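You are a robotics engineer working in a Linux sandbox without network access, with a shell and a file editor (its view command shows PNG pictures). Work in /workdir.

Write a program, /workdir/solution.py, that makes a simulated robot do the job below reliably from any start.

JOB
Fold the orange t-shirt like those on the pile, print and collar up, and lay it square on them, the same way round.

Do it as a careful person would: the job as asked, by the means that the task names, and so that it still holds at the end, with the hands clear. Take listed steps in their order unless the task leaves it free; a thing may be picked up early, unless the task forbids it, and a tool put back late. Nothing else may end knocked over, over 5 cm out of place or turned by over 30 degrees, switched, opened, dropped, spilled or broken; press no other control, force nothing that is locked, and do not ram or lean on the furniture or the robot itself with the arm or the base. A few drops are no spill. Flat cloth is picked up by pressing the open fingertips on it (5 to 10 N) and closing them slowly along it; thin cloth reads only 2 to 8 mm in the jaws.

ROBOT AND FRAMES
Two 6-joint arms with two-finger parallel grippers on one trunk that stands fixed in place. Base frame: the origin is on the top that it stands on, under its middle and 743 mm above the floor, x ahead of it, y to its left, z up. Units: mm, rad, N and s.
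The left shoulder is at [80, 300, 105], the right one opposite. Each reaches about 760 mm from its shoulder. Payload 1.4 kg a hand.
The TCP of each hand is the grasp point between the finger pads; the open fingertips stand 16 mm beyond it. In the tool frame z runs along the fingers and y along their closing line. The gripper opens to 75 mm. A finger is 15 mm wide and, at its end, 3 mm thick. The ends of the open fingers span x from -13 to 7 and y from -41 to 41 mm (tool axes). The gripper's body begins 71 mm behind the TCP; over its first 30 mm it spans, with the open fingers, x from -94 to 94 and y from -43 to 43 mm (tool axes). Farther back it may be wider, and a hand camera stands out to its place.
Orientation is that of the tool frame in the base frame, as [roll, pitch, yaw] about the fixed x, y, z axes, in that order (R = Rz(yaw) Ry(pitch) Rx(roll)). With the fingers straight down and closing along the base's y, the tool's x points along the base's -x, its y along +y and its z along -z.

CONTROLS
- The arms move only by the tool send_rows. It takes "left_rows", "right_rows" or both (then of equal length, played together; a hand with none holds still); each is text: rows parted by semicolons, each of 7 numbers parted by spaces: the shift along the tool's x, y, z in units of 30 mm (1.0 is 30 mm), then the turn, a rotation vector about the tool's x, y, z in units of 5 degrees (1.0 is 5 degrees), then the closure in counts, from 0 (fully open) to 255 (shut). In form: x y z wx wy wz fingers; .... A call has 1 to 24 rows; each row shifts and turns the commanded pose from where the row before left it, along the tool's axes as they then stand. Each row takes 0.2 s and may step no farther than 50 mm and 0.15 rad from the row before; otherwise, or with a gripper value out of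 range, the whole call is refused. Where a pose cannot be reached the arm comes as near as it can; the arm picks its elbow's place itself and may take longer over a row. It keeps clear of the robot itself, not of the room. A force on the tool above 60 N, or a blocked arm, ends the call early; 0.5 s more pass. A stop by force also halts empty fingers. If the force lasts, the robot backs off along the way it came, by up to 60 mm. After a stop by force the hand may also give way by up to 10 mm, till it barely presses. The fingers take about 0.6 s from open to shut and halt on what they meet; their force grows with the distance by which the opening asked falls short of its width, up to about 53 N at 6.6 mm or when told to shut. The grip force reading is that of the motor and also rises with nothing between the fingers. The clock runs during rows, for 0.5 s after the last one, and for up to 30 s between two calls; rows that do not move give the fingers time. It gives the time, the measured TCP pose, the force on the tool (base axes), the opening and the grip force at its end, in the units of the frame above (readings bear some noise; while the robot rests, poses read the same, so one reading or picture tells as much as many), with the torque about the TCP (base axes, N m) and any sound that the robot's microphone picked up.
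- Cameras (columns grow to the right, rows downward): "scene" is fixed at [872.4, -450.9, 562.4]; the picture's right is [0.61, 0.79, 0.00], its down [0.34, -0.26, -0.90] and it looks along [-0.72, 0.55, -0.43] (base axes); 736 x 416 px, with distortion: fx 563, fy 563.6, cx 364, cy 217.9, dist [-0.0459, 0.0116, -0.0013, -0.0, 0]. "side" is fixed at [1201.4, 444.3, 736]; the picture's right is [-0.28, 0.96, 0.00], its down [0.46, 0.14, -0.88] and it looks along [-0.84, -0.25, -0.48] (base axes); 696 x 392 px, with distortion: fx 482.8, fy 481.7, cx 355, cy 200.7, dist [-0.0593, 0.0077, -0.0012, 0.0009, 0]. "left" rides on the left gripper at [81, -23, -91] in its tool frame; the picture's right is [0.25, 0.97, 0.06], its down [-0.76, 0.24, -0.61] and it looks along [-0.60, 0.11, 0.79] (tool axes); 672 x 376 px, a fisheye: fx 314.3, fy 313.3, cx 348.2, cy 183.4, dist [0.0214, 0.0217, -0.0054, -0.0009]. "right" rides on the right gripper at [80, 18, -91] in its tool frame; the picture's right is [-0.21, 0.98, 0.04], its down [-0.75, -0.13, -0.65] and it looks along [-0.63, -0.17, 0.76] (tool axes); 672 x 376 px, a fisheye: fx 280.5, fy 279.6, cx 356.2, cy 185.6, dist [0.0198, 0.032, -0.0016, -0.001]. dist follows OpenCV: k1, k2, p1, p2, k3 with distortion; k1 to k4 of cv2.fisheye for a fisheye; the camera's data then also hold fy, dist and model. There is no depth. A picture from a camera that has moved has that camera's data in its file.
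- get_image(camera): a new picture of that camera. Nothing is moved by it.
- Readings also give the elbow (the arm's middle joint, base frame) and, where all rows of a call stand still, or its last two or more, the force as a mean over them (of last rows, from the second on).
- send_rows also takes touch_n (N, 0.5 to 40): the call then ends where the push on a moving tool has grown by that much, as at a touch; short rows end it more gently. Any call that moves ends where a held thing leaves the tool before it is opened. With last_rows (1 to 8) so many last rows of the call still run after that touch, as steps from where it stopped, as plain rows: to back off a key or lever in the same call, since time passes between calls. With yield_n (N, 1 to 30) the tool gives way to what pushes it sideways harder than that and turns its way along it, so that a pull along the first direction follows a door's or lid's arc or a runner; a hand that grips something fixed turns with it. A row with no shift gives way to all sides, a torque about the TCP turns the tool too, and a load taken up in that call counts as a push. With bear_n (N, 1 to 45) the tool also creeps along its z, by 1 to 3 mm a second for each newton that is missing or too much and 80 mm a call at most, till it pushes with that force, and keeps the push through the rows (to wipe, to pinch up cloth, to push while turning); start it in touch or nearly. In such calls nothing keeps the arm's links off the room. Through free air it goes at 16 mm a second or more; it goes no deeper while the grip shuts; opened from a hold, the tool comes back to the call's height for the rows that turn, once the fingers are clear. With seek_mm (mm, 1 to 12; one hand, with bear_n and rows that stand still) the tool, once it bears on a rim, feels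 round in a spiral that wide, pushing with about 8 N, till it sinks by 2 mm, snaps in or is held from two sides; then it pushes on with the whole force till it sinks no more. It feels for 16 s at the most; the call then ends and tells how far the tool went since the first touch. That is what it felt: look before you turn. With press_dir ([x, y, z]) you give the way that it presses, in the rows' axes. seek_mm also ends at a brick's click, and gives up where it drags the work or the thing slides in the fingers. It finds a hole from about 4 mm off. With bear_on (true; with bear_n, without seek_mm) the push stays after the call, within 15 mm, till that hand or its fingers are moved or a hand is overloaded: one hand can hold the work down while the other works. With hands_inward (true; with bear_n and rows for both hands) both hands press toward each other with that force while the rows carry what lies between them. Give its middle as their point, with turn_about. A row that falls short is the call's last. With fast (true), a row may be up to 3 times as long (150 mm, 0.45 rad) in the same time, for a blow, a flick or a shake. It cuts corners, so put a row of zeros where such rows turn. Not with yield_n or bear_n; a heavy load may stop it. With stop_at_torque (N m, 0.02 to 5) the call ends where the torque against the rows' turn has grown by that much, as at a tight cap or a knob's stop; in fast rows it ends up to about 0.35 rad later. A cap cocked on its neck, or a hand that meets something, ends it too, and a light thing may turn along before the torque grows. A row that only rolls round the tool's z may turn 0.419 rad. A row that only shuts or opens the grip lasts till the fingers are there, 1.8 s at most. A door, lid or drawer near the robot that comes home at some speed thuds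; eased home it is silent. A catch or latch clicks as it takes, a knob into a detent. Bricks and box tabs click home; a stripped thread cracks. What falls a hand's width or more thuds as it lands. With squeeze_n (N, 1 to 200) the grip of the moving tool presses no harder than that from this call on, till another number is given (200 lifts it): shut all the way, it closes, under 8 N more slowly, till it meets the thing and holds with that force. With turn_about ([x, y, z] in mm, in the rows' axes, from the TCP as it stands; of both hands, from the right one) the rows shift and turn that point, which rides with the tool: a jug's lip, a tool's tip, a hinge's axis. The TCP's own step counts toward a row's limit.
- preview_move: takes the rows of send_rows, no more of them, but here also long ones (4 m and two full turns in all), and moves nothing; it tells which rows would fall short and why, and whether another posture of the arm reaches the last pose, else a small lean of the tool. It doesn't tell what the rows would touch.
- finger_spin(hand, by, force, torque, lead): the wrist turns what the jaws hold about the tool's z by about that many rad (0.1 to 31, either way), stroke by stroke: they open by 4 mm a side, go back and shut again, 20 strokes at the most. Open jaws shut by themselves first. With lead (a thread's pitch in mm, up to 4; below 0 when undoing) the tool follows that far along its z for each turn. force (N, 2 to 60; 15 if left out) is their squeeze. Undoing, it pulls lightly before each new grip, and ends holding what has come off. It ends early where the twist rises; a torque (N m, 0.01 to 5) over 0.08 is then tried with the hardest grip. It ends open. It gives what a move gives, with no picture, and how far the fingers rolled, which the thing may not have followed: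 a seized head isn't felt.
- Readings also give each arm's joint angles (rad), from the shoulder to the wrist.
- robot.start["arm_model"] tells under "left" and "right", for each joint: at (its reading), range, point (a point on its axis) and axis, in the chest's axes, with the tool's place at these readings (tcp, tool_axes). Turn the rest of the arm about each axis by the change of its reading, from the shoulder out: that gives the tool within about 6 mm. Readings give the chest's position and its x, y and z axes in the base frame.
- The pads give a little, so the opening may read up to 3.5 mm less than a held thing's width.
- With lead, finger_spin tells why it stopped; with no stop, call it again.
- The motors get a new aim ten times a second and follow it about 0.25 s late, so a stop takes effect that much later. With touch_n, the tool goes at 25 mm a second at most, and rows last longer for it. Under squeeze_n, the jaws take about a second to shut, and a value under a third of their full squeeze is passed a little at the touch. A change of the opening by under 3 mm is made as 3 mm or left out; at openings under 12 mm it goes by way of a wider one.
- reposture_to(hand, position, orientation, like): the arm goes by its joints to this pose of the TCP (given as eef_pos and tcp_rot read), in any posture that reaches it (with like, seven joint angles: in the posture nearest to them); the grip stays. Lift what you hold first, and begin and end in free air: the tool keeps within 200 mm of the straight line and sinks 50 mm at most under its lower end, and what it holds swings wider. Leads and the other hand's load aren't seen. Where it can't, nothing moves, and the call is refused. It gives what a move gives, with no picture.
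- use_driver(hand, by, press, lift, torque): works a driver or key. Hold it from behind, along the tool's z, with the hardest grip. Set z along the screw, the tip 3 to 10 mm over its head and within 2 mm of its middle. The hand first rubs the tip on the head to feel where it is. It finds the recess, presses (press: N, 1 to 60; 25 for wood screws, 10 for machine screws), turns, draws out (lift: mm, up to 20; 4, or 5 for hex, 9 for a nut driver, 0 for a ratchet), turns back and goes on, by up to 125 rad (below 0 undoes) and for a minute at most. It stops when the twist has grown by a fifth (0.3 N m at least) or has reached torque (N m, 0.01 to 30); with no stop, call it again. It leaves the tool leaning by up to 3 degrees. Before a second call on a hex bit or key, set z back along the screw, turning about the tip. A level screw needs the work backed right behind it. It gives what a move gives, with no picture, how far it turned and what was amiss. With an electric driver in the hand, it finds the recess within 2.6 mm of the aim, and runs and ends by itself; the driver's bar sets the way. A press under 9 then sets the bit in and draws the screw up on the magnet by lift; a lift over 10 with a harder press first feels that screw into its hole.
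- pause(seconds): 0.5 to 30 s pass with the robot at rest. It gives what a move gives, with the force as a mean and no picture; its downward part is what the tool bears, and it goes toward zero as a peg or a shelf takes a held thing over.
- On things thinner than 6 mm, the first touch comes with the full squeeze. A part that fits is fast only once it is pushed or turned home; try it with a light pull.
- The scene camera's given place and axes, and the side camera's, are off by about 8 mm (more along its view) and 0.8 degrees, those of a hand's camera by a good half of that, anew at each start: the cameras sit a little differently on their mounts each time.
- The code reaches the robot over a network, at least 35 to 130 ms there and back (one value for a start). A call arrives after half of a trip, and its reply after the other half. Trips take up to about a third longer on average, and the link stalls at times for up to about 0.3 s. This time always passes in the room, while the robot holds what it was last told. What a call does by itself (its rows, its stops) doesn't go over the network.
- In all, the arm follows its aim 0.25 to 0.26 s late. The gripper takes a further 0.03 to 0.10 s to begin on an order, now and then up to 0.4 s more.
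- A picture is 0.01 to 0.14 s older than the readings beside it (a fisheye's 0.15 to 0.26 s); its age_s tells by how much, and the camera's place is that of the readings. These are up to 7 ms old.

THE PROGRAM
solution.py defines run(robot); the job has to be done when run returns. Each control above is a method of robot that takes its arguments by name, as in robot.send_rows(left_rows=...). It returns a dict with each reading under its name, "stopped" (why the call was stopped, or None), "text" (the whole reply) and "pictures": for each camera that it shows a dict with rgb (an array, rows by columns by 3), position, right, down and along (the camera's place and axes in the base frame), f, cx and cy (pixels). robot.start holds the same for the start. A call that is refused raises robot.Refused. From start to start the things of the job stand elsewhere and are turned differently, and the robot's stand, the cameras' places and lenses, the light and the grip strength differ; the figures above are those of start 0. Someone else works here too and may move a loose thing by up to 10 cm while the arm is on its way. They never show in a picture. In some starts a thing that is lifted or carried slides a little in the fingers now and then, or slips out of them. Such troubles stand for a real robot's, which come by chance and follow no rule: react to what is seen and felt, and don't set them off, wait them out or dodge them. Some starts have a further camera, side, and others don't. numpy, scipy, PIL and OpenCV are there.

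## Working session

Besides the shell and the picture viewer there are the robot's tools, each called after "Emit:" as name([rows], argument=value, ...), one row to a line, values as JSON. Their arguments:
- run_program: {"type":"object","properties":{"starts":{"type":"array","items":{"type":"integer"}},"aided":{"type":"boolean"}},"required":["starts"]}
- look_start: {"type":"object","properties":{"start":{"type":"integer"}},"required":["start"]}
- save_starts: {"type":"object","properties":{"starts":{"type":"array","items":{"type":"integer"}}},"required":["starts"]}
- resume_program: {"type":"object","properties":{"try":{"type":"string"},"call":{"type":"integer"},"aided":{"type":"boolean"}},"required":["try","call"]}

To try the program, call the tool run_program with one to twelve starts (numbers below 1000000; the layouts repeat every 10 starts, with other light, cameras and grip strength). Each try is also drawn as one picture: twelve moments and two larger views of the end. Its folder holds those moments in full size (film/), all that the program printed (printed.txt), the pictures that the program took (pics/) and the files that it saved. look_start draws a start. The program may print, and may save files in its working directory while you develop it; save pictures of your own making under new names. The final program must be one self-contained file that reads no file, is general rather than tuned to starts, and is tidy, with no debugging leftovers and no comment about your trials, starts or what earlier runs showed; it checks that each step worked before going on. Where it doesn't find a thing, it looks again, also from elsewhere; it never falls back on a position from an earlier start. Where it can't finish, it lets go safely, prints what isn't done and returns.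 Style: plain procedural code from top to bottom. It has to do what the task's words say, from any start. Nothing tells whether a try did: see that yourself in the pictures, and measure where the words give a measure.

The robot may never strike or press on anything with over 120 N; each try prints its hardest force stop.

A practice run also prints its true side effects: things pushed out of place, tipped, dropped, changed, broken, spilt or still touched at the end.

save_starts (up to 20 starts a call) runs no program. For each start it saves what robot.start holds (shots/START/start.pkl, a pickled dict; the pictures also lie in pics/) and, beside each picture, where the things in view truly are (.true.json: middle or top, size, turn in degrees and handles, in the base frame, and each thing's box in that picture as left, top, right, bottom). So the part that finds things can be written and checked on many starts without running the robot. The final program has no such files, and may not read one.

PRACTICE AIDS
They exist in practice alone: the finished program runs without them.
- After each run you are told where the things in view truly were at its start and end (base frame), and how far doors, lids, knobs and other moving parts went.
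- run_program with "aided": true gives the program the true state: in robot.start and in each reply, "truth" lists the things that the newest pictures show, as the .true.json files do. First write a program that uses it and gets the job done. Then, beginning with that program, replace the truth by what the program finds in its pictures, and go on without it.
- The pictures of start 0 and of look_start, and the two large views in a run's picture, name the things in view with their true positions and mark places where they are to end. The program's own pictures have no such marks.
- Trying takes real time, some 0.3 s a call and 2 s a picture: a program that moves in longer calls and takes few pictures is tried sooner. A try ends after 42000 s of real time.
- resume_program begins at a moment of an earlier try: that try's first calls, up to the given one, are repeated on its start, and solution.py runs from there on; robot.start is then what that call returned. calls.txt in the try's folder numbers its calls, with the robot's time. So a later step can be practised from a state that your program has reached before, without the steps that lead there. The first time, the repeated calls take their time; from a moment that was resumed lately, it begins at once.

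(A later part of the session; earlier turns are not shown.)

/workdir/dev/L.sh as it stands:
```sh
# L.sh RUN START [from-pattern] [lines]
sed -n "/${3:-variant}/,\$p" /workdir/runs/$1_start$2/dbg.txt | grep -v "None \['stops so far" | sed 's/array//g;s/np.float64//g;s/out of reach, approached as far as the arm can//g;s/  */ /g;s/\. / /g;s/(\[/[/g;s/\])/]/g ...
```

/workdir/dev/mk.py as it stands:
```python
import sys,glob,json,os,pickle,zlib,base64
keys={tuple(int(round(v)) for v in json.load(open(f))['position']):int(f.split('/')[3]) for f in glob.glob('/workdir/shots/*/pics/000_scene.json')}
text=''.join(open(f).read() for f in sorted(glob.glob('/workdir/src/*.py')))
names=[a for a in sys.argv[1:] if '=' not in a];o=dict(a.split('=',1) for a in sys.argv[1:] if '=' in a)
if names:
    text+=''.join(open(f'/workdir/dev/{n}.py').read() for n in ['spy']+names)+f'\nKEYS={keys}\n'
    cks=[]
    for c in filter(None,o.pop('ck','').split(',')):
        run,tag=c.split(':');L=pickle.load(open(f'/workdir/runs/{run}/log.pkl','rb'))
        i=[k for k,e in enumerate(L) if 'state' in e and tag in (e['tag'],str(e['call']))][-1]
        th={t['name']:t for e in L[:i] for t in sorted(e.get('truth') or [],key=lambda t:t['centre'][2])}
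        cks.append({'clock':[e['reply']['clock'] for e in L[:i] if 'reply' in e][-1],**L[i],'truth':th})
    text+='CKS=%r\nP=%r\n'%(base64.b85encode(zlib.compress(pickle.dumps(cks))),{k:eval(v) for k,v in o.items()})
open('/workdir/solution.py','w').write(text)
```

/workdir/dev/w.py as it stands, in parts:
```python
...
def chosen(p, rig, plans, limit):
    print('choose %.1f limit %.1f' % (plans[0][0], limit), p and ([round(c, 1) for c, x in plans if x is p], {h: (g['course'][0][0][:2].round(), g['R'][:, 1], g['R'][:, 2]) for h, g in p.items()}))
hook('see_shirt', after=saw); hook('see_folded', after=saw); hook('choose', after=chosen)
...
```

```bash
cd /workdir/dev && cat spy.py maps.py lg.py off.py; ls /workdir/shots; ls /workdir/runs | tail -20
```

```text
import time, pickle, builtins
T0 = time.time()
LOG = []
TAG = ['']
TRUTH = {}
def print(*a):
    with open('dbg.txt', 'a') as f: builtins.print(*a, file=f)
np.set_printoptions(precision=2, suppress=True, linewidth=200)
class Spy:
    def __init__(s, robot):
        s.r = robot; s.start = robot.start; s.Refused = robot.Refused; s.last = robot.start; s.n = 0
        s.note(s.start)
        for c, p in s.start.get('pictures', {}).items(): s.keep(c, p, s.start)
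    def note(s, r):
        for t in sorted(r.get('truth') or [], key=lambda t: t['centre'][2]): TRUTH[t['name']] = t
    def keep(s, c, p, r):
        p = dict(p); p['png'] = cv2.imencode('.jpg', np.asarray(p.pop('rgb'))[:, :, ::-1], [1, 97, cv2.IMWRITE_JPEG_SAMPLING_FACTOR, cv2.IMWRITE_JPEG_SAMPLING_FACTOR_444])[1]
        e = dict(tag=TAG[0], cam=c, pic=p, truth=r.get('truth'), call=s.n, reply={k: v for k, v in s.last.items() if k not in ('pictures', 'text', 'truth')})
        LOG.append(e)
    def __getattr__(s, name):
        def call(**k):
            r = getattr(s.r, name)(**k); s.n += 1; s.note(r)
            if name == 'get_image': s.keep(k['camera'], r['pictures'][k['camera']], r)
            elif name != 'preview_move':
                s.last = r
                notes = [l for l in r['text'].split('\n') if not l.startswith(('left_', 'right_', 'chest', 'clock')) and 'allow a turn' not in l]
                if (notes and name == 'send_rows') or r['stopped']: print('NOTE', s.n, name, r['stopped'], notes)
            return r
        return call
def dump(rig=None):
    if rig: LOG.append(dict(tag='rig', rig={k: v for k, v in rig.items() if k in ('flaws', 'mount', 'orange', 'table', 'fixed')}))
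    pickle.dump(LOG, open('log.pkl', 'wb'))
def snap(rig, tag, cams=('scene', 'side')):
    old = TAG[0]; TAG[0] = tag
    for c in cams:
        try: rig['robot'].get_image(camera=c)
        except Exception as e: print('no pic', c)
    TAG[0] = old
def say(rig, tag, hands=HANDS):
    r = rig['reply']; TAG[0] = tag
    print('== %s call %d clock %.1f real %.0f' % (tag, rig['robot'].n, r['clock'], time.time() - T0))
    for h in hands:
        q = read_joints(r, h); tip = tip_pose(rig, h, q)[0]
        print('   ', h, tip.round(1), 'off', (tip - tip_pose(rig, h, rig['joints'][h])[0]).round(1), 'q', q, 'F', r[h + '_ft_force'], 'w', r[h + '_gripper_width'])
def variant(robot):
    return KEYS.get(tuple(np.round(robot.start['pictures']['scene']['position']).astype(int).tolist()), -1)
def run(robot):
    rig = make_rig(Spy(robot))
    try: main(rig)
    except Exception:
        import traceback; print(traceback.format_exc()); builtins.print(traceback.format_exc()[-150:])
    dump(rig)
def keep_map(chart, tag, lines=()):
    LOG.append(dict(tag=tag, map=dict(corner=chart['grid']['corner'], step=chart['grid']['step'], cloth=np.packbits(chart['cloth']), height=chart['height'].astype('u1'),
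        rgb=cv2.imencode('.jpg', chart['rgb'].astype('u1'), [1, 92])[1]), lines=[np.array(l) for l in lines], things=dict(TRUTH)))
def checkpoint(rig, tag, **more):
    import copy
    st = {k: copy.deepcopy(v) for k, v in rig.items() if k not in ('robot', 'reply')}
    LOG.append(dict(tag=tag, call=rig['robot'].n, state=st, more=more)); print('CHECKPOINT', tag, rig['robot'].n)
def restore(rig):
    import zlib, base64
    cks = pickle.loads(zlib.decompress(base64.b85decode(CKS)))
    ck = min(cks, key=lambda c: abs(c['clock'] - rig['reply']['clock']))
    rig.update(ck['state']); TRUTH.update(ck['truth']); print('restored', ck['tag'], ck['call'], P)
    return ck['more']
def pop_variant():
    import fcntl
    with open('/workdir/dev/queue.txt', 'r+') as f:
        fcntl.flock(f, fcntl.LOCK_EX); lines = f.read().split('\n'); f.seek(0); f.truncate(); f.write('\n'.join(lines[1:]))
    P.update(eval('dict(%s)' % lines[0])); print('variant', P)
import sys,cv2,numpy as np
from lg import load,sheet,label
def draw(e,name,w,top=60,half=None):
    m=e['map'];rgb=cv2.imdecode(m['rgb'],1);n=len(rgb);cloth=np.unpackbits(m['cloth'])[:n*n].reshape(n,n)
    for l in e['lines']:
        p=((l.reshape(-1,2)-m['corner'])/m['step'])[:,::-1].round().astype('i4')
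        if len(p)==1: cv2.circle(rgb,tuple(p[0].tolist()),3,(0,255,255),-1)
        else: cv2.polylines(rgb,[p],True,(0,255,255),1)
    hm=(cv2.applyColorMap(np.clip(m['height']*255./top,0,255).astype('u1'),cv2.COLORMAP_TURBO)[:,:,::-1]*cloth[...,None]).astype('u1')
    k=max(0,int(n/2-half/m['step'])) if half else 0
    f=lambda i:cv2.resize(np.ascontiguousarray(i[::-1,::-1][k:n-k,k:n-k]),(w,w),interpolation=cv2.INTER_AREA)
    return label(f(rgb),name+' '+e['tag'],.55),f(hm)
if __name__=='__main__':
    run,starts=sys.argv[1].split(':');n=int(sys.argv[2]);w=int(sys.argv[3]);tags=sys.argv[4].split(',') if len(sys.argv)>4 and sys.argv[4] else None
    o=dict(a.split('=') for a in sys.argv[5:]);ims=[]
    for s in starts.split(','):
        for e in load(f'{run}_start{s}'):
            if 'map' in e and (not tags or any(t in e['tag'] for t in tags)):
                a,b=draw(e,s,w,float(o.get('top',60)),float(o.get('half',0)));ims.append(np.vstack([a,b]) if o.get('h','1')=='1' else a)
    sheet(ims,n,o.get('out','/workdir/v/a.jpg'))
import pickle,cv2,numpy as np,glob,sys
def load(run):
    d=glob.glob(f'/workdir/runs/{run}')[0]
    L=pickle.load(open(glob.glob(d+'/**/log.pkl',recursive=True)[0],'rb'))
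    for e in L:
        if 'pic' in e: e['pic']['rgb']=cv2.imdecode(e['pic']['png'],1)[:,:,::-1].copy()
    return L
def sheet(ims,n,out='/workdir/v/a.jpg',size=None):
    if size: ims=[cv2.resize(i,size,interpolation=cv2.INTER_AREA) for i in ims]
    ims=list(ims)+[ims[0]*0]*(-len(ims)%n)
    cv2.imwrite(out,np.vstack([np.hstack(ims[k:k+n]) for k in range(0,len(ims),n)])[:,:,::-1],[1,88])
def label(im,t,s=0.8):
    im=np.ascontiguousarray(im).copy();cv2.putText(im,str(t),(5,int(28*s)),0,s,(255,255,0),2 if s>0.6 else 1);return im
if __name__=='__main__':
    cams=sys.argv[2].split(',');n=int(sys.argv[3]);w=int(sys.argv[4])
    tags=sys.argv[5].split(',') if len(sys.argv)>5 else None
    ims=[label(e['pic']['rgb'],f"{i} {e['tag']}") for r in sys.argv[1].split(',') for i,e in enumerate(load(r)) if e.get('cam') in cams and (not tags or any(t in e['tag'] for t in tags))]
    sheet(ims,n,size=(w,w*9//16))
import sys,time,glob
from lg import load,sheet,label
for f in sorted(glob.glob('/workdir/src/*.py')): exec(compile(open(f).read(),f,'exec'))
np.set_printoptions(precision=2,suppress=True,linewidth=200)
def blank():
    return dict(flaws={'left':np.zeros(45),'right':np.zeros(45),'scene':np.zeros(6),'side':np.zeros(6)},mount={},orange={},ties=[],table=-5.,fixed={},first={h:np.array([0,.45,1.33,1.38,0,0]) for h in HANDS},joints={h:PARKED.copy() for h in HANDS})
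def truths(L):
    return {t['name']:t for e in L for t in sorted(e.get('truth') or [],key=lambda t:t['centre'][2])}
def views_of(rig,L):
    V=[]
    for e in L:
        if 'pic' in e:
            rig['reply']=e['reply'];V.append(make_view(rig,e['cam'],e['pic']));V[-1]['tag']=e['tag'];V[-1]['truth']=truths([e])
    return V
def px(grid,p): return tuple(((np.array(p[:2])-grid['corner'])/grid['step']).round().astype(int)[::-1].tolist())
def up(im): return np.ascontiguousarray(im[::-1,::-1])
import pickle
def calibrated(s):
    L=load(f'007_start{s}');rig,plays=pickle.load(open(f'/tmp/cal{s}.pkl','rb'));rig.update({k:blank()[k] for k in ('fixed','first','joints')});V=views_of(rig,L)
    for v,p in zip(V,plays): v['play']=p;place_view(rig,v)
    return rig,V,truths(L)
0
1
10
104
11
114
12
13
14
15
16
17
18
19
2
24
3
34
4
44
5
54
6
64
7
74
8
84
9
94
017_start64
017_start74
017_start84
017_start94
018_start1
018_start11
018_start14
018_start18
018_start2
018_start21
018_start24
018_start28
018_start34
018_start4
018_start7
018_start8
019_start14
019_start24
019_start34
019_start4
```

```bash
cd /workdir/dev && sed -i "s/g\['course'\]\[0\]\[0\]\[:2\]/g['tips'][0][:2]/" w.py && cat > queue.txt <<'E'
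bite=30,arch=0.8,clamp=20,depth=78,over=25
bite=25,arch=0.8,clamp=0,depth=78,over=25
bite=38,arch=0.8,clamp=40,depth=78,over=25
bite=30,arch=0.6,clamp=20,depth=88,over=25
bite=30,arch=0.95,clamp=20,depth=78,over=50
bite=25,arch=0.6,clamp=20,depth=78,over=0
bite=30,arch=0.8,clamp=20,depth=78,over=25,pin=False
bite=25,arch=0.95,clamp=30,depth=85,over=40
bite=30,arch=0.8,across=70,clamp=10,depth=85,over=40
bite=30,arch=0.7,across=52,clamp=20,depth=70,over=40
bite=35,arch=0.7,clamp=30,depth=78,over=15
bite=30,arch=0.8,clamp=20,depth=78,over=40
E
python mk.py w e9 pics=1 && python -c "import ast;ast.parse(open('/workdir/solution.py').read())"
```

```text
(no output)
```

Emit:
run_program(starts=[4,14,24,1,11,21,8,18,28,2,12,7], aided=true)

```text
start 4: the program ran to its end; ended at 564 s after 402 calls; force stops 0; side effects: none; picture: runs/020_start4/film.png
truly, at the start (base frame, mm): orange club t-shirt middle [327.0, -59.0, -1.0], its own corners (two of the hem, then the upper outer ends) [[504.0, -242.0, -1.0], [205.0, -282.0, -1.0], [86.0, 11.0, 0.0], [542.0, 72.0, 0.0]], the middle of its top edge [304.0, 120.0, -1.0], 100% lying open; shirt basket middle [671.0, 164.0, 30.0], turned 9.0 degrees; folded club t-shirt middle [671.0, -139.0, 38.0]; folded club t-shirt middle [666.0, -138.0, 19.0]; shirt board middle [667.0, -137.0, 3.0], turned 31.0 degrees
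truly, at the end (base frame, mm): orange club t-shirt middle [671.0, -110.0, 66.0], its own corners (two of the hem, then the upper outer ends) [[642.0, -24.0, 31.0], [685.0, -153.0, 51.0], [678.0, -106.0, 72.0], [662.0, 16.0, 4.0]], the middle of its top edge [673.0, -196.0, 60.0], 24% lying open; folded club t-shirt middle [671.0, -140.0, 37.0]; folded club t-shirt middle [666.0, -139.0, 18.0]; shirt board middle [667.0, -137.0, 3.0], turned 31.0 degrees; shirt basket middle [671.0, 164.0, 30.0], turned 9.0 degrees

start 14: the program ran to its end; ended at 404 s after 290 calls; force stops 0; side effects: club tee is still touched; picture: runs/020_start14/film.png
truly, at the start (base frame, mm): orange club t-shirt middle [327.0, -59.0, -1.0], its own corners (two of the hem, then the upper outer ends) [[504.0, -242.0, -1.0], [205.0, -282.0, -1.0], [86.0, 11.0, 0.0], [542.0, 72.0, 0.0]], the middle of its top edge [304.0, 120.0, -1.0], 100% lying open; shirt basket middle [671.0, 164.0, 30.0], turned 9.0 degrees; folded club t-shirt middle [671.0, -139.0, 38.0]; folded club t-shirt middle [666.0, -138.0, 19.0]; shirt board middle [667.0, -137.0, 3.0], turned 31.0 degrees
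truly, at the end (base frame, mm): orange club t-shirt middle [462.0, 267.0, 13.0], its own corners (two of the hem, then the upper outer ends) [[385.0, 310.0, 24.0], [427.0, 369.0, 8.0], [433.0, 261.0, 22.0], [459.0, 309.0, 7.0]], the middle of its top edge [405.0, 322.0, 3.0], 26% lying open; shirt basket middle [671.0, 164.0, 30.0], turned 9.0 degrees
e "solution.py", line 589, in travel
    raise Unfinished("the arms are in each other's way")
<run_path>.Unfinished: the arms are in each other's way

start 24: the program ran to its end; ended at 412 s after 282 calls; force stops 0; side effects: club tee is still touched; picture: runs/020_start24/film.png
truly, at the start (base frame, mm): orange club t-shirt middle [327.0, -59.0, -1.0], its own corners (two of the hem, then the upper outer ends) [[504.0, -242.0, -1.0], [205.0, -282.0, -1.0], [86.0, 11.0, 0.0], [542.0, 72.0, 0.0]], the middle of its top edge [304.0, 120.0, -1.0], 100% lying open; shirt basket middle [671.0, 164.0, 30.0], turned 9.0 degrees; folded club t-shirt middle [671.0, -139.0, 38.0]; folded club t-shirt middle [666.0, -138.0, 19.0]; shirt board middle [667.0, -137.0, 3.0], turned 31.0 degrees
truly, at the end (base frame, mm): orange club t-shirt middle [392.0, 241.0, 73.0], its own corners (two of the hem, then the upper outer ends) [[333.0, 287.0, 131.0], [331.0, 323.0, -2.0], [389.0, 256.0, 53.0], [394.0, 270.0, 89.0]], the middle of its top edge [355.0, 308.0, 99.0], 19% lying open; shirt basket middle [671.0, 164.0, 30.0], turned 9.0 degrees
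^^^^^^^^
  File "solution.py", line 650, in look
    raise Unfinished("the %s arm is blocked" % hand)
<run_path>.Unfinished: the right arm is blocked

start 1: the program ran to its end; ended at 418 s after 261 calls; force stops 0; side effects: none; picture: runs/020_start1/film.png
truly, at the start (base frame, mm): orange club t-shirt middle [317.0, 246.0, -3.0], its own corners (two of the hem, then the upper outer ends) [[100.0, 114.0, -4.0], [126.0, 414.0, -3.0], [438.0, 466.0, -2.0], [398.0, 7.0, -2.0]], the middle of its top edge [497.0, 230.0, -4.0], 100% lying open; folded club t-shirt middle [428.0, 577.0, 35.0]; folded club t-shirt middle [425.0, 574.0, 16.0]; shirt board middle [425.0, 575.0, 0.0], turned 84.0 degrees; shirt basket middle [119.0, 616.0, 27.0], turned 87.0 degrees
truly, at the end (base frame, mm): orange club t-shirt middle [344.0, 15.0, 1.0], its own corners (two of the hem, then the upper outer ends) [[512.0, 95.0, 10.0], [526.0, 41.0, 7.0], [256.0, 19.0, 5.0], [265.0, -44.0, 16.0]], the middle of its top edge [183.0, -36.0, -4.0], 54% lying open; folded club t-shirt middle [428.0, 577.0, 35.0]; folded club t-shirt middle [425.0, 574.0, 16.0]; shirt board middle [425.0, 575.0, 0.0], turned 84.0 degrees; shirt basket middle [119.0, 616.0, 27.0], turned 87.0 degrees
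"solution.py", line 1326, in fold_half
    raise Unfinished("the shirt is not folded in half")
<run_path>.Unfinished: the shirt is not folded in half

start 11: the program ran to its end; ended at 425 s after 280 calls; force stops 0; side effects: none; picture: runs/020_start11/film.png
truly, at the start (base frame, mm): orange club t-shirt middle [317.0, 246.0, -3.0], its own corners (two of the hem, then the upper outer ends) [[100.0, 114.0, -4.0], [126.0, 414.0, -3.0], [438.0, 466.0, -2.0], [398.0, 7.0, -2.0]], the middle of its top edge [497.0, 230.0, -4.0], 100% lying open; folded club t-shirt middle [428.0, 577.0, 35.0]; folded club t-shirt middle [425.0, 574.0, 16.0]; shirt board middle [425.0, 575.0, 0.0], turned 84.0 degrees; shirt basket middle [119.0, 616.0, 27.0], turned 87.0 degrees
truly, at the end (base frame, mm): orange club t-shirt middle [458.0, 569.0, 67.0], its own corners (two of the hem, then the upper outer ends) [[354.0, 614.0, 54.0], [524.0, 605.0, 28.0], [469.0, 575.0, 73.0], [418.0, 562.0, 76.0]], the middle of its top edge [387.0, 624.0, 52.0], 21% lying open; folded club t-shirt middle [425.0, 582.0, 36.0]; folded club t-shirt middle [425.0, 574.0, 16.0]; shirt board middle [425.0, 575.0, 0.0], turned 84.0 degrees; shirt basket middle [119.0, 616.0, 27.0], turned 87.0 degrees

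start 21: the program ran to its end; ended at 368 s after 253 calls; force stops 0; side effects: none; picture: runs/020_start21/film.png
truly, at the start (base frame, mm): orange club t-shirt middle [317.0, 246.0, -3.0], its own corners (two of the hem, then the upper outer ends) [[100.0, 114.0, -4.0], [126.0, 414.0, -3.0], [438.0, 466.0, -2.0], [398.0, 7.0, -2.0]], the middle of its top edge [497.0, 230.0, -4.0], 100% lying open; folded club t-shirt middle [428.0, 577.0, 35.0]; folded club t-shirt middle [425.0, 574.0, 16.0]; shirt board middle [425.0, 575.0, 0.0], turned 84.0 degrees; shirt basket middle [119.0, 616.0, 27.0], turned 87.0 degrees
truly, at the end (base frame, mm): orange club t-shirt middle [444.0, 567.0, 67.0], its own corners (two of the hem, then the upper outer ends) [[337.0, 551.0, 58.0], [504.0, 486.0, 37.0], [428.0, 567.0, 89.0], [436.0, 602.0, 58.0]], the middle of its top edge [341.0, 600.0, 63.0], 23% lying open; folded club t-shirt middle [428.0, 577.0, 35.0]; folded club t-shirt middle [425.0, 574.0, 16.0]; shirt board middle [425.0, 575.0, 0.0], turned 84.0 degrees; shirt basket middle [119.0, 616.0, 27.0], turned 87.0 degrees

start 8: the program ran to its end; ended at 483 s after 330 calls; force stops 0; side effects: none; picture: runs/020_start8/film.png
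truly, at the start (base frame, mm): orange club t-shirt middle [321.0, 184.0, -6.0], its own corners (two of the hem, then the upper outer ends) [[575.0, 197.0, -6.0], [409.0, -55.0, -6.0], [109.0, 47.0, -5.0], [363.0, 432.0, -5.0]], the middle of its top edge [170.0, 283.0, -6.0], 100% lying open; folded club t-shirt middle [587.0, 413.0, 33.0]; folded club t-shirt middle [583.0, 410.0, 14.0]; shirt board middle [583.0, 411.0, -2.0], turned 81.0 degrees; shirt basket middle [332.0, 605.0, 25.0], turned 64.0 degrees
truly, at the end (base frame, mm): orange club t-shirt middle [357.0, 75.0, -1.0], its own corners (two of the hem, then the upper outer ends) [[210.0, -35.0, -2.0], [130.0, 45.0, -6.0], [339.0, 279.0, -7.0], [442.0, 122.0, 3.0]], the middle of its top edge [531.0, 132.0, -6.0], 62% lying open; folded club t-shirt middle [587.0, 413.0, 33.0]; folded club t-shirt middle [583.0, 410.0, 14.0]; shirt board middle [583.0, 411.0, -2.0], turned 81.0 degrees; shirt basket middle [332.0, 605.0, 25.0], turned 64.0 degrees
e 1249, in make_room
    raise Unfinished("the shirt cannot be brought within reach")
<run_path>.Unfinished: the shirt cannot be brought within reach

start 18: the program ran to its end; ended at 363 s after 255 calls; force stops 0; side effects: none; picture: runs/020_start18/film.png
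truly, at the start (base frame, mm): orange club t-shirt middle [321.0, 184.0, -6.0], its own corners (two of the hem, then the upper outer ends) [[575.0, 197.0, -6.0], [409.0, -55.0, -6.0], [109.0, 47.0, -5.0], [363.0, 432.0, -5.0]], the middle of its top edge [170.0, 283.0, -6.0], 100% lying open; folded club t-shirt middle [587.0, 413.0, 33.0]; folded club t-shirt middle [583.0, 410.0, 14.0]; shirt board middle [583.0, 411.0, -2.0], turned 81.0 degrees; shirt basket middle [332.0, 605.0, 25.0], turned 64.0 degrees
truly, at the end (base frame, mm): orange club t-shirt middle [593.0, 349.0, 49.0], its own corners (two of the hem, then the upper outer ends) [[506.0, 430.0, 55.0], [523.0, 302.0, -6.0], [578.0, 284.0, 25.0], [629.0, 374.0, 53.0]], the middle of its top edge [524.0, 431.0, 48.0], 20% lying open; folded club t-shirt middle [587.0, 414.0, 32.0]; folded club t-shirt middle [584.0, 410.0, 13.0]; shirt board middle [583.0, 411.0, -2.0], turned 81.0 degrees; shirt basket middle [332.0, 605.0, 25.0], turned 64.0 degrees

start 28: the program ran to its end; ended at 407 s after 294 calls; force stops 0; side effects: none; picture: runs/020_start28/film.png
truly, at the start (base frame, mm): orange club t-shirt middle [321.0, 184.0, -6.0], its own corners (two of the hem, then the upper outer ends) [[575.0, 197.0, -6.0], [409.0, -55.0, -6.0], [109.0, 47.0, -5.0], [363.0, 432.0, -5.0]], the middle of its top edge [170.0, 283.0, -6.0], 100% lying open; folded club t-shirt middle [587.0, 413.0, 33.0]; folded club t-shirt middle [583.0, 410.0, 14.0]; shirt board middle [583.0, 411.0, -2.0], turned 81.0 degrees; shirt basket middle [332.0, 605.0, 25.0], turned 64.0 degrees
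truly, at the end (base frame, mm): orange club t-shirt middle [595.0, 350.0, 50.0], its own corners (two of the hem, then the upper outer ends) [[498.0, 414.0, 56.0], [540.0, 305.0, -6.0], [590.0, 301.0, 40.0], [582.0, 399.0, 52.0]], the middle of its top edge [504.0, 413.0, 44.0], 21% lying open; folded club t-shirt middle [586.0, 412.0, 32.0]; folded club t-shirt middle [583.0, 410.0, 13.0]; shirt board middle [583.0, 411.0, -2.0], turned 81.0 degrees; shirt basket middle [332.0, 605.0, 25.0], turned 64.0 degrees

start 2: the program ran to its end; ended at 776 s after 585 calls; force stops 0; side effects: none; picture: runs/020_start2/film.png
truly, at the start (base frame, mm): orange club t-shirt middle [296.0, 81.0, -7.0], its own corners (two of the hem, then the upper outer ends) [[44.0, 112.0, -8.0], [250.0, 331.0, -8.0], [525.0, 177.0, 5.0], [211.0, -155.0, -6.0]], the middle of its top edge [427.0, -42.0, -8.0], 100% lying open; shirt basket middle [399.0, 475.0, 23.0], turned 19.0 degrees; folded club t-shirt middle [609.0, 242.0, 32.0]; folded club t-shirt middle [605.0, 241.0, 12.0]; shirt board middle [605.0, 242.0, -3.0], turned 58.0 degrees
truly, at the end (base frame, mm): orange club t-shirt middle [581.0, 216.0, 52.0], its own corners (two of the hem, then the upper outer ends) [[664.0, 75.0, -8.0], [542.0, 121.0, -3.0], [595.0, 295.0, 61.0], [549.0, 280.0, 100.0]], the middle of its top edge [540.0, 306.0, 46.0], 23% lying open; shirt basket middle [399.0, 475.0, 23.0], turned 19.0 degrees; folded club t-shirt middle [610.0, 242.0, 31.0]; folded club t-shirt middle [606.0, 240.0, 12.0]; shirt board middle [605.0, 242.0, -3.0], turned 58.0 degrees

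start 12: the program ran to its end; ended at 455 s after 323 calls; force stops 0; side effects: none; picture: runs/020_start12/film.png
truly, at the start (base frame, mm): orange club t-shirt middle [296.0, 81.0, -7.0], its own corners (two of the hem, then the upper outer ends) [[44.0, 112.0, -8.0], [250.0, 331.0, -8.0], [525.0, 177.0, 5.0], [211.0, -155.0, -6.0]], the middle of its top edge [427.0, -42.0, -8.0], 100% lying open; shirt basket middle [399.0, 475.0, 23.0], turned 19.0 degrees; folded club t-shirt middle [609.0, 242.0, 32.0]; folded club t-shirt middle [605.0, 241.0, 12.0]; shirt board middle [605.0, 242.0, -3.0], turned 58.0 degrees
truly, at the end (base frame, mm): orange club t-shirt middle [371.0, 69.0, 2.0], its own corners (two of the hem, then the upper outer ends) [[341.0, 152.0, 0.0], [396.0, 153.0, 2.0], [330.0, 81.0, 4.0], [381.0, 112.0, -4.0]], the middle of its top edge [368.0, 158.0, -2.0], 26% lying open; folded club t-shirt middle [609.0, 242.0, 32.0]; folded club t-shirt middle [605.0, 241.0, 12.0]; shirt board middle [605.0, 242.0, -3.0], turned 58.0 degrees
e 1249, in make_room
    raise Unfinished("the shirt cannot be brought within reach")
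<run_path>.Unfinished: the shirt cannot be brought within reach

start 7: the program ran to its end; ended at 455 s after 302 calls; force stops 0; side effects: none; picture: runs/020_start7/film.png
truly, at the start (base frame, mm): orange club t-shirt middle [320.0, -131.0, -6.0], its own corners (two of the hem, then the upper outer ends) [[463.0, -337.0, 1.0], [166.0, -333.0, -7.0], [92.0, -26.0, -6.0], [551.0, -35.0, -5.0]], the middle of its top edge [323.0, 49.0, -7.0], 100% lying open; folded club t-shirt middle [581.0, -291.0, 32.0]; folded club t-shirt middle [578.0, -287.0, 13.0]; shirt board middle [580.0, -287.0, -3.0], turned -14.0 degrees; shirt basket middle [711.0, -37.0, 24.0], turned -10.0 degrees
truly, at the end (base frame, mm): orange club t-shirt middle [317.0, 60.0, -3.0], its own corners (two of the hem, then the upper outer ends) [[119.0, 85.0, 5.0], [158.0, 180.0, 6.0], [393.0, 1.0, 7.0], [410.0, 54.0, -2.0]], the middle of its top edge [478.0, -8.0, -7.0], 60% lying open
"solution.py", line 1326, in fold_half
    raise Unfinished("the shirt is not folded in half")
<run_path>.Unfinished: the shirt is not folded in half
```

```bash
cd /workdir/dev && export OMP_NUM_THREADS=1 && python maps.py 020:4,14,24,1,11,21 8 250 fold,laid h=0 half=260 && for s in 4 14 24 1 11 21 8 18 28 2 12 7; do echo $s $(grep variant ../runs/020_start$s/dbg.txt); done
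```

```text
4 variant {'pics': 1, 'bite': 30, 'arch': 0.95, 'clamp': 20, 'depth': 78, 'over': 50}
14 variant {'pics': 1, 'bite': 30, 'arch': 0.6, 'clamp': 20, 'depth': 88, 'over': 25}
24 variant {'pics': 1, 'bite': 30, 'arch': 0.8, 'across': 70, 'clamp': 10, 'depth': 85, 'over': 40}
1 variant {'pics': 1, 'bite': 25, 'arch': 0.6, 'clamp': 20, 'depth': 78, 'over': 0}
11 variant {'pics': 1, 'bite': 38, 'arch': 0.8, 'clamp': 40, 'depth': 78, 'over': 25}
21 variant {'pics': 1, 'bite': 30, 'arch': 0.7, 'across': 52, 'clamp': 20, 'depth': 70, 'over': 40}
8 variant {'pics': 1, 'bite': 25, 'arch': 0.8, 'clamp': 0, 'depth': 78, 'over': 25}
18 variant {'pics': 1, 'bite': 35, 'arch': 0.7, 'clamp': 30, 'depth': 78, 'over': 15}
28 variant {'pics': 1, 'bite': 30, 'arch': 0.8, 'clamp': 20, 'depth': 78, 'over': 25}
2 variant {'pics': 1, 'bite': 25, 'arch': 0.95, 'clamp': 30, 'depth': 85, 'over': 40}
12 variant {'pics': 1, 'bite': 30, 'arch': 0.8, 'clamp': 20, 'depth': 78, 'over': 40}
7 variant {'pics': 1, 'bite': 30, 'arch': 0.8, 'clamp': 20, 'depth': 78, 'over': 25, 'pin': False}
```

View /workdir/v/a.jpg

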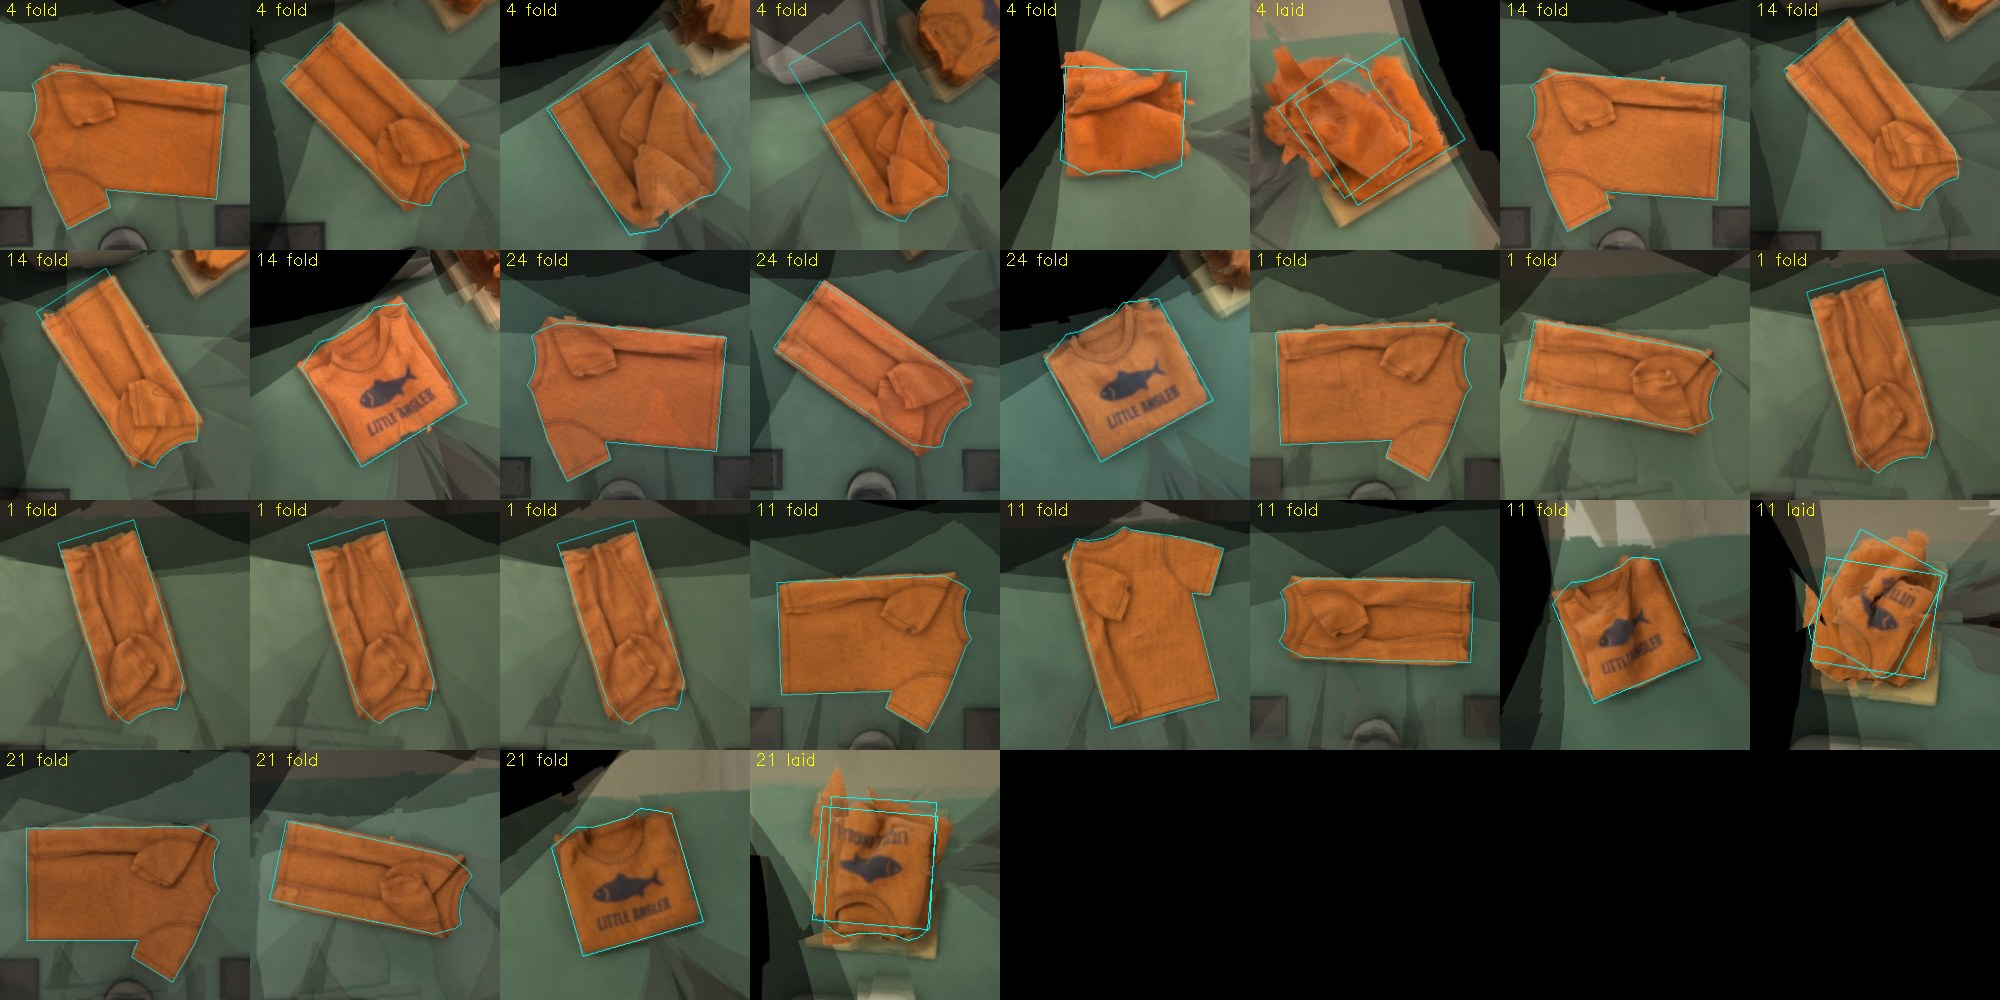

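```bash
cd /workdir/dev && export OMP_NUM_THREADS=1 && python maps.py 020:8,18,28,2,12,7 8 250 fold,laid h=0 half=260
```

```text
(no output)
```

View /workdir/v/a.jpg

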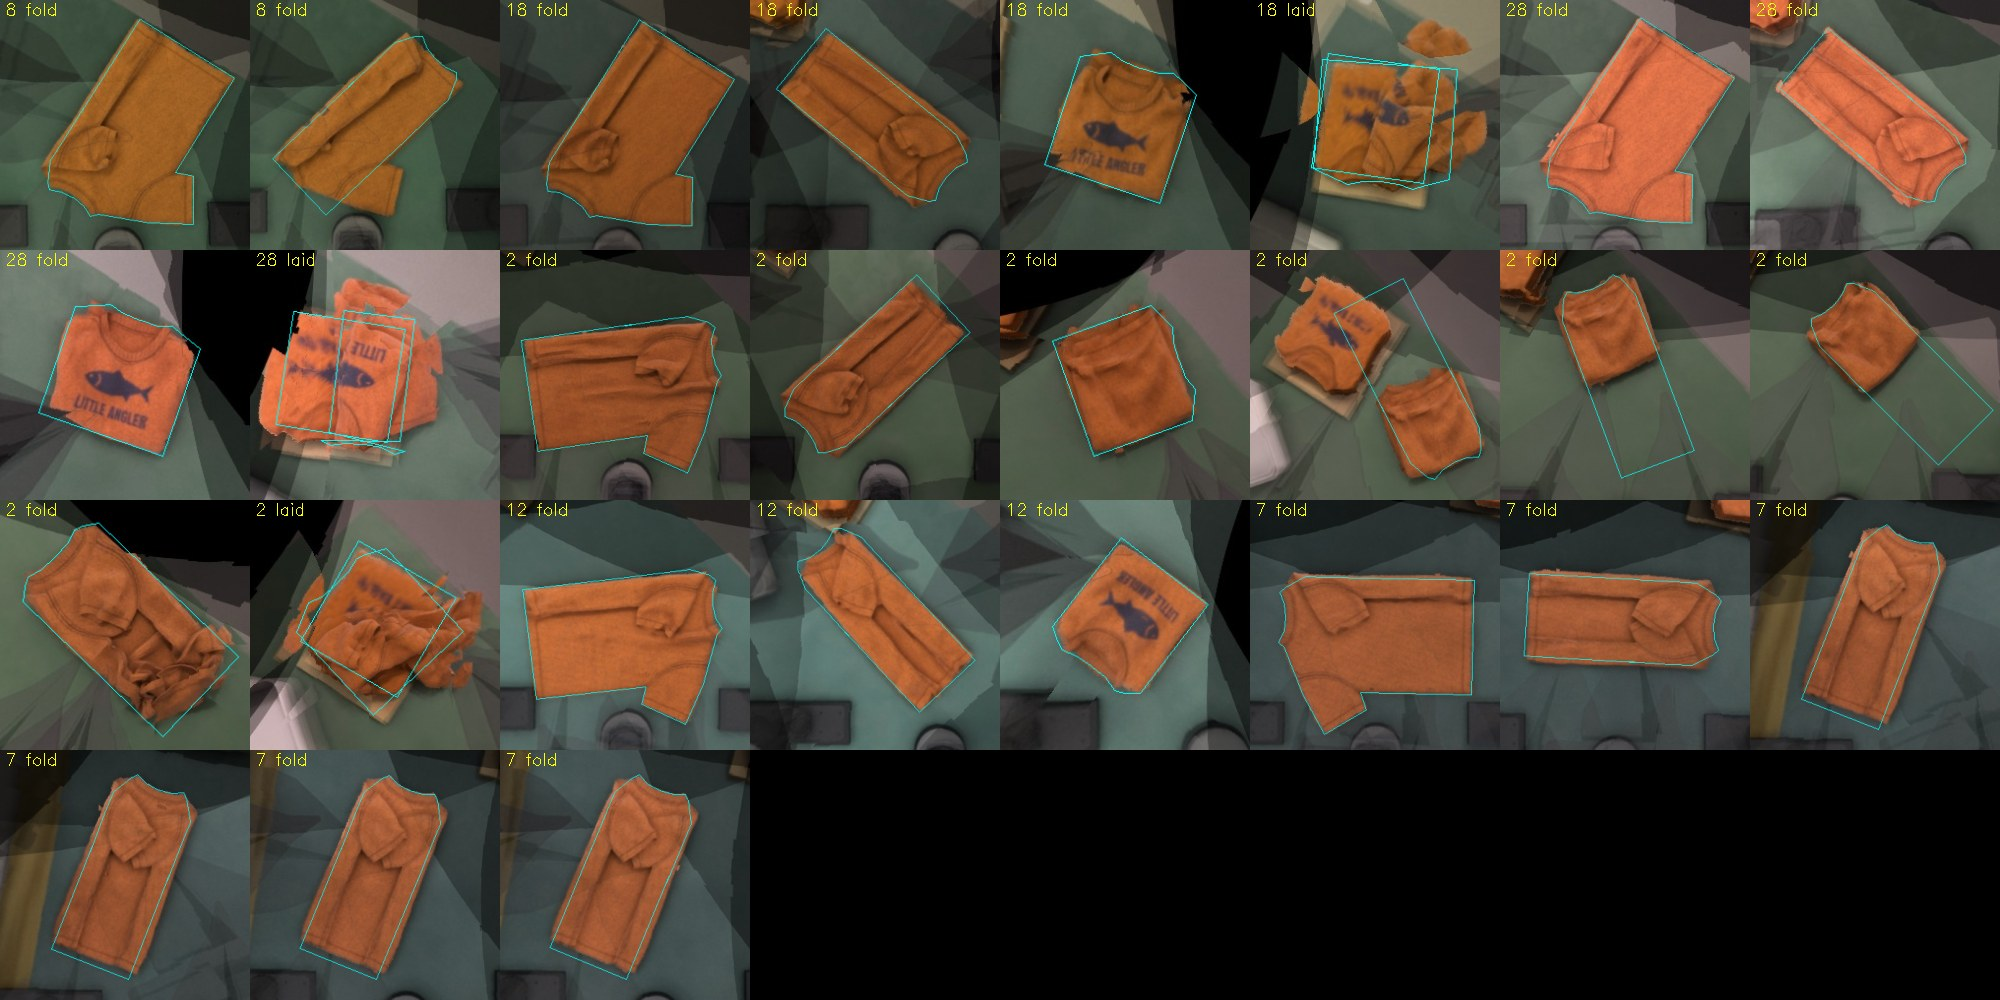

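```bash
cd /workdir/dev && for s in 4 1; do echo "#### $s"; W=190 bash L.sh 020 $s "CHECKPOINT strip" 34; done
```

```text
#### 4
CHECKPOINT strip 164
best place 3.8 (351,36) -154 sc
choose 7.3 limit 4.1 None
choose 0.0 limit 4.0 [(0.0)], {'right': ([234., -2.], [0.38, 0.92, 0 ], [ 0., 0., -1.]), 'left': ([390., 156.], [1., 0., 0.], [ 0., 0., -1.])})
slide None
== slid seen call 183 clock 248.1 real 631
 (355,37) -159 scale 1.01 covered 0.99
 edges [[-89, -91, -91, -93, -95], [89, 89, 91, 93, 95]]
best place 3.5 (335,17) -159 sc
choose 3.9 limit 4.8 None
choose 0.0 limit 4.0 [(0.0)], {'right': ([251., -1.], [0.38, 0.92, 0 ], [ 0., 0., -1.]), 'left': ([459., 76.], [0.92, 0.38, 0 ], [ 0., 0., -1.])})
slide None
== slid seen call 202 clock 281.6 real 716
 (336,17) -158 scale 1.01 covered 0.98
 edges [[-87, -91, -91, -93, -95], [87, 89, 93, 95, 93]]
best place 2.9 (336,17) -158 sc
choose 2.9 limit 7.2 [(4.8)], {'left': ([165., 18.], [0.81, 0.58, 0 ], [ 0.33, -0.46, -0.83]), 'right': ([208., -99.], [-0.93, -0.36, 0 ], [-0.2 , 0.53, -0.83])})
== pinch True call 207 clock 300.7 real 784
 left [162.7 15.4 10.6] off [ 8.4 -36.7 25.5] q [-1.3 -0.2 2.5 0.19 -0.15 -0.36] F [-1.7, -0.9, 8.6] w 0.8
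 right [ 205.3 -100.3 6.4] off [ 6 15.8 14.7] q [ 0.68 -0.15 2.42 0.65 -0.57 -1.26] F [-0.9, -0.1, 9.0] w 1.6
== lead True call 208 clock 304.3 real 820
 left [454.1 131.2 36.9] off [-0.1 0.3 3.6] q [-0.17 0.76 1.17 1.17 0.73 0.54] F [-2.2, 0.3, -0.1] w 0.9
 right [499 15.3 34.8] off [-2.3 0.1 1.5] q [ 0.5 1.11 0.46 1.38 -0.59 -1.43] F [-2.9, -1.7, -0.8] w 1.6
== fold seen call 221 clock 316.5 real 855
 (400,27) -146 scale 1.0 size [248.84 184.15] top 32.61 peak 52.89 beyond 10.73 print 999.0
== fold seen call 245 clock 342.5 real 878
 (462,65) -148 scale 1.01 covered 0.62
 edges [[0, 0, -93, -95, -85], [0, 0, 91, 97, 85]]
best place 1.7 (322,-34) -158 s
choose 6.5 limit -36.6 None
choose 0.3 limit 4.0 [(0.3)], {'right': ([404., -31.], [0.38, 0.92, 0 ], [ 0., 0., -1.]), 'left': ([521., 163.], [0., 1., 0.], [ 0.56, -0 , -0.83])})
slide None
== slid seen call 264 clock 376.3 real 979
 (338,-55) -172 scale 1.01 covered 0.6
#### 1
CHECKPOINT strip 165
best place 3.2 (343,5) -160 sca
choose 25.4 limit 3.5 None
choose 0.0 limit 4.0 [(0.0)], {'right': ([393., 78.], [-0.38, -0.92, 0 ], [ 0., 0., -1.]), 'left': ([335., 293.], [0.38, 0.92, 0 ], [ 0., 0., -1.])})
slide None
== slid seen call 185 clock 277.3 real 687
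 (351,14) -163 scale 1.0 covered 0.95
 edges [[-83, -85, -85, -87, -89], [71, 81, 91, 91, 87]]
best place 2.6 (351,-85) -163 s
choose 3.0 limit 3.9 [(3.0)], {'left': ([175., 26.], [0.96, 0.29, 0 ], [ 0.16, -0.54, -0.83]), 'right': ([211., -93.], [-0.96, -0.29, 0 ], [-0.16, 0.54, -0.83])})
== pinch False call 190 clock 296.7 real 766
 left [170.2 23.5 -1.8] off [ 7.2 -31.9 22.1] q [-1.14 -0.19 2.52 0.21 0.12 0.06] F [-2.6, -0.1, 7.1] w 0.0
 right [211.4 -89.9 0.8] off [10 21 15.5] q [ 0.69 -0.15 2.46 0.55 -0.56 -1.05] F [-1.4, -0.4, 9.5] w 4.0
== fold seen call 204 clock 312.7 real 799
 (355,17) -162 scale 1.0 covered 0.94
 edges [[-17, -87, -89, -89, -91], [1, 85, 93, 91, 89]]
best place 2.4 (355,-62) -162 s
choose 2.5 limit 2.7 [(2.5)], {'left': ([175., 27.], [0.96, 0.3 , 0 ], [ 0.17, -0.54, -0.83]), 'right': ([222., -89.], [-0.96, -0.3 , 0 ], [-0.17, 0.54, -0.83])})
== pinch False call 209 clock 330.9 real 859
 left [172.8 24.7 -1.6] off [ 9.2 -32.1 22.7] q [-1.14 -0.19 2.53 0.2 0.11 0.06] F [-1.2, 0.0, 7.6] w 0.0
 right [219.6 -85.9 1 ] off [ 7.1 20.1 16.2] q [ 0.67 -0.1 2.42 0.57 -0.57 -1.08] F [-1.5, 0.9, 8.3] w 3.4
== fold seen call 223 clock 347.1 real 888
 (358,19) -162 scale 1.0 covered 0.94
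 edges [[0, -85, -89, -89, -91], [0, 85, 93, 91, 87]]
best place 2.3 (338,-80) -162 s
choose 2.5 limit 2.6 [(2.5)], {'left': ([180., 29.], [0.96, 0.3 , 0 ], [ 0.17, -0.54, -0.83]), 'right': ([228., -86.], [-0.96, -0.3 , 0 ], [-0.17, 0.54, -0.83])})
== pinch False call 228 clock 364.8 real 949
 left [176.7 26.3 -1.4] off [ 9.3 -32.1 23 ] q [-1.12 -0.19 2.53 0.2 0.12 0.07] F [-2.2, -1.2, 5.8] w 0.0
 right [225.2 -84.2 0.7] off [ 6.4 19.2 15.7] q [ 0.67 -0.08 2.39 0.57 -0.57 -1.08] F [-2.2, -0.9, 10.6] w 3.8
== fold seen call 242 clock 381.1 real 982
 (360,19) -162 scale 1.0 covered 0.93
 edges [[0, -87, -89, -89, -91], [0, 85, 93, 91, 85]]
best place 2.2 (340,-80) -162 s
choose 2.5 limit 2.5 [(2.5)], {'left': ([181., 29.], [0.95, 0.3 , 0 ], [ 0.17, -0.54, -0.83]), 'right': ([232., -86.], [-0.95, -0.3 , 0 ], [-0.17, 0.54, -0.83])})
```

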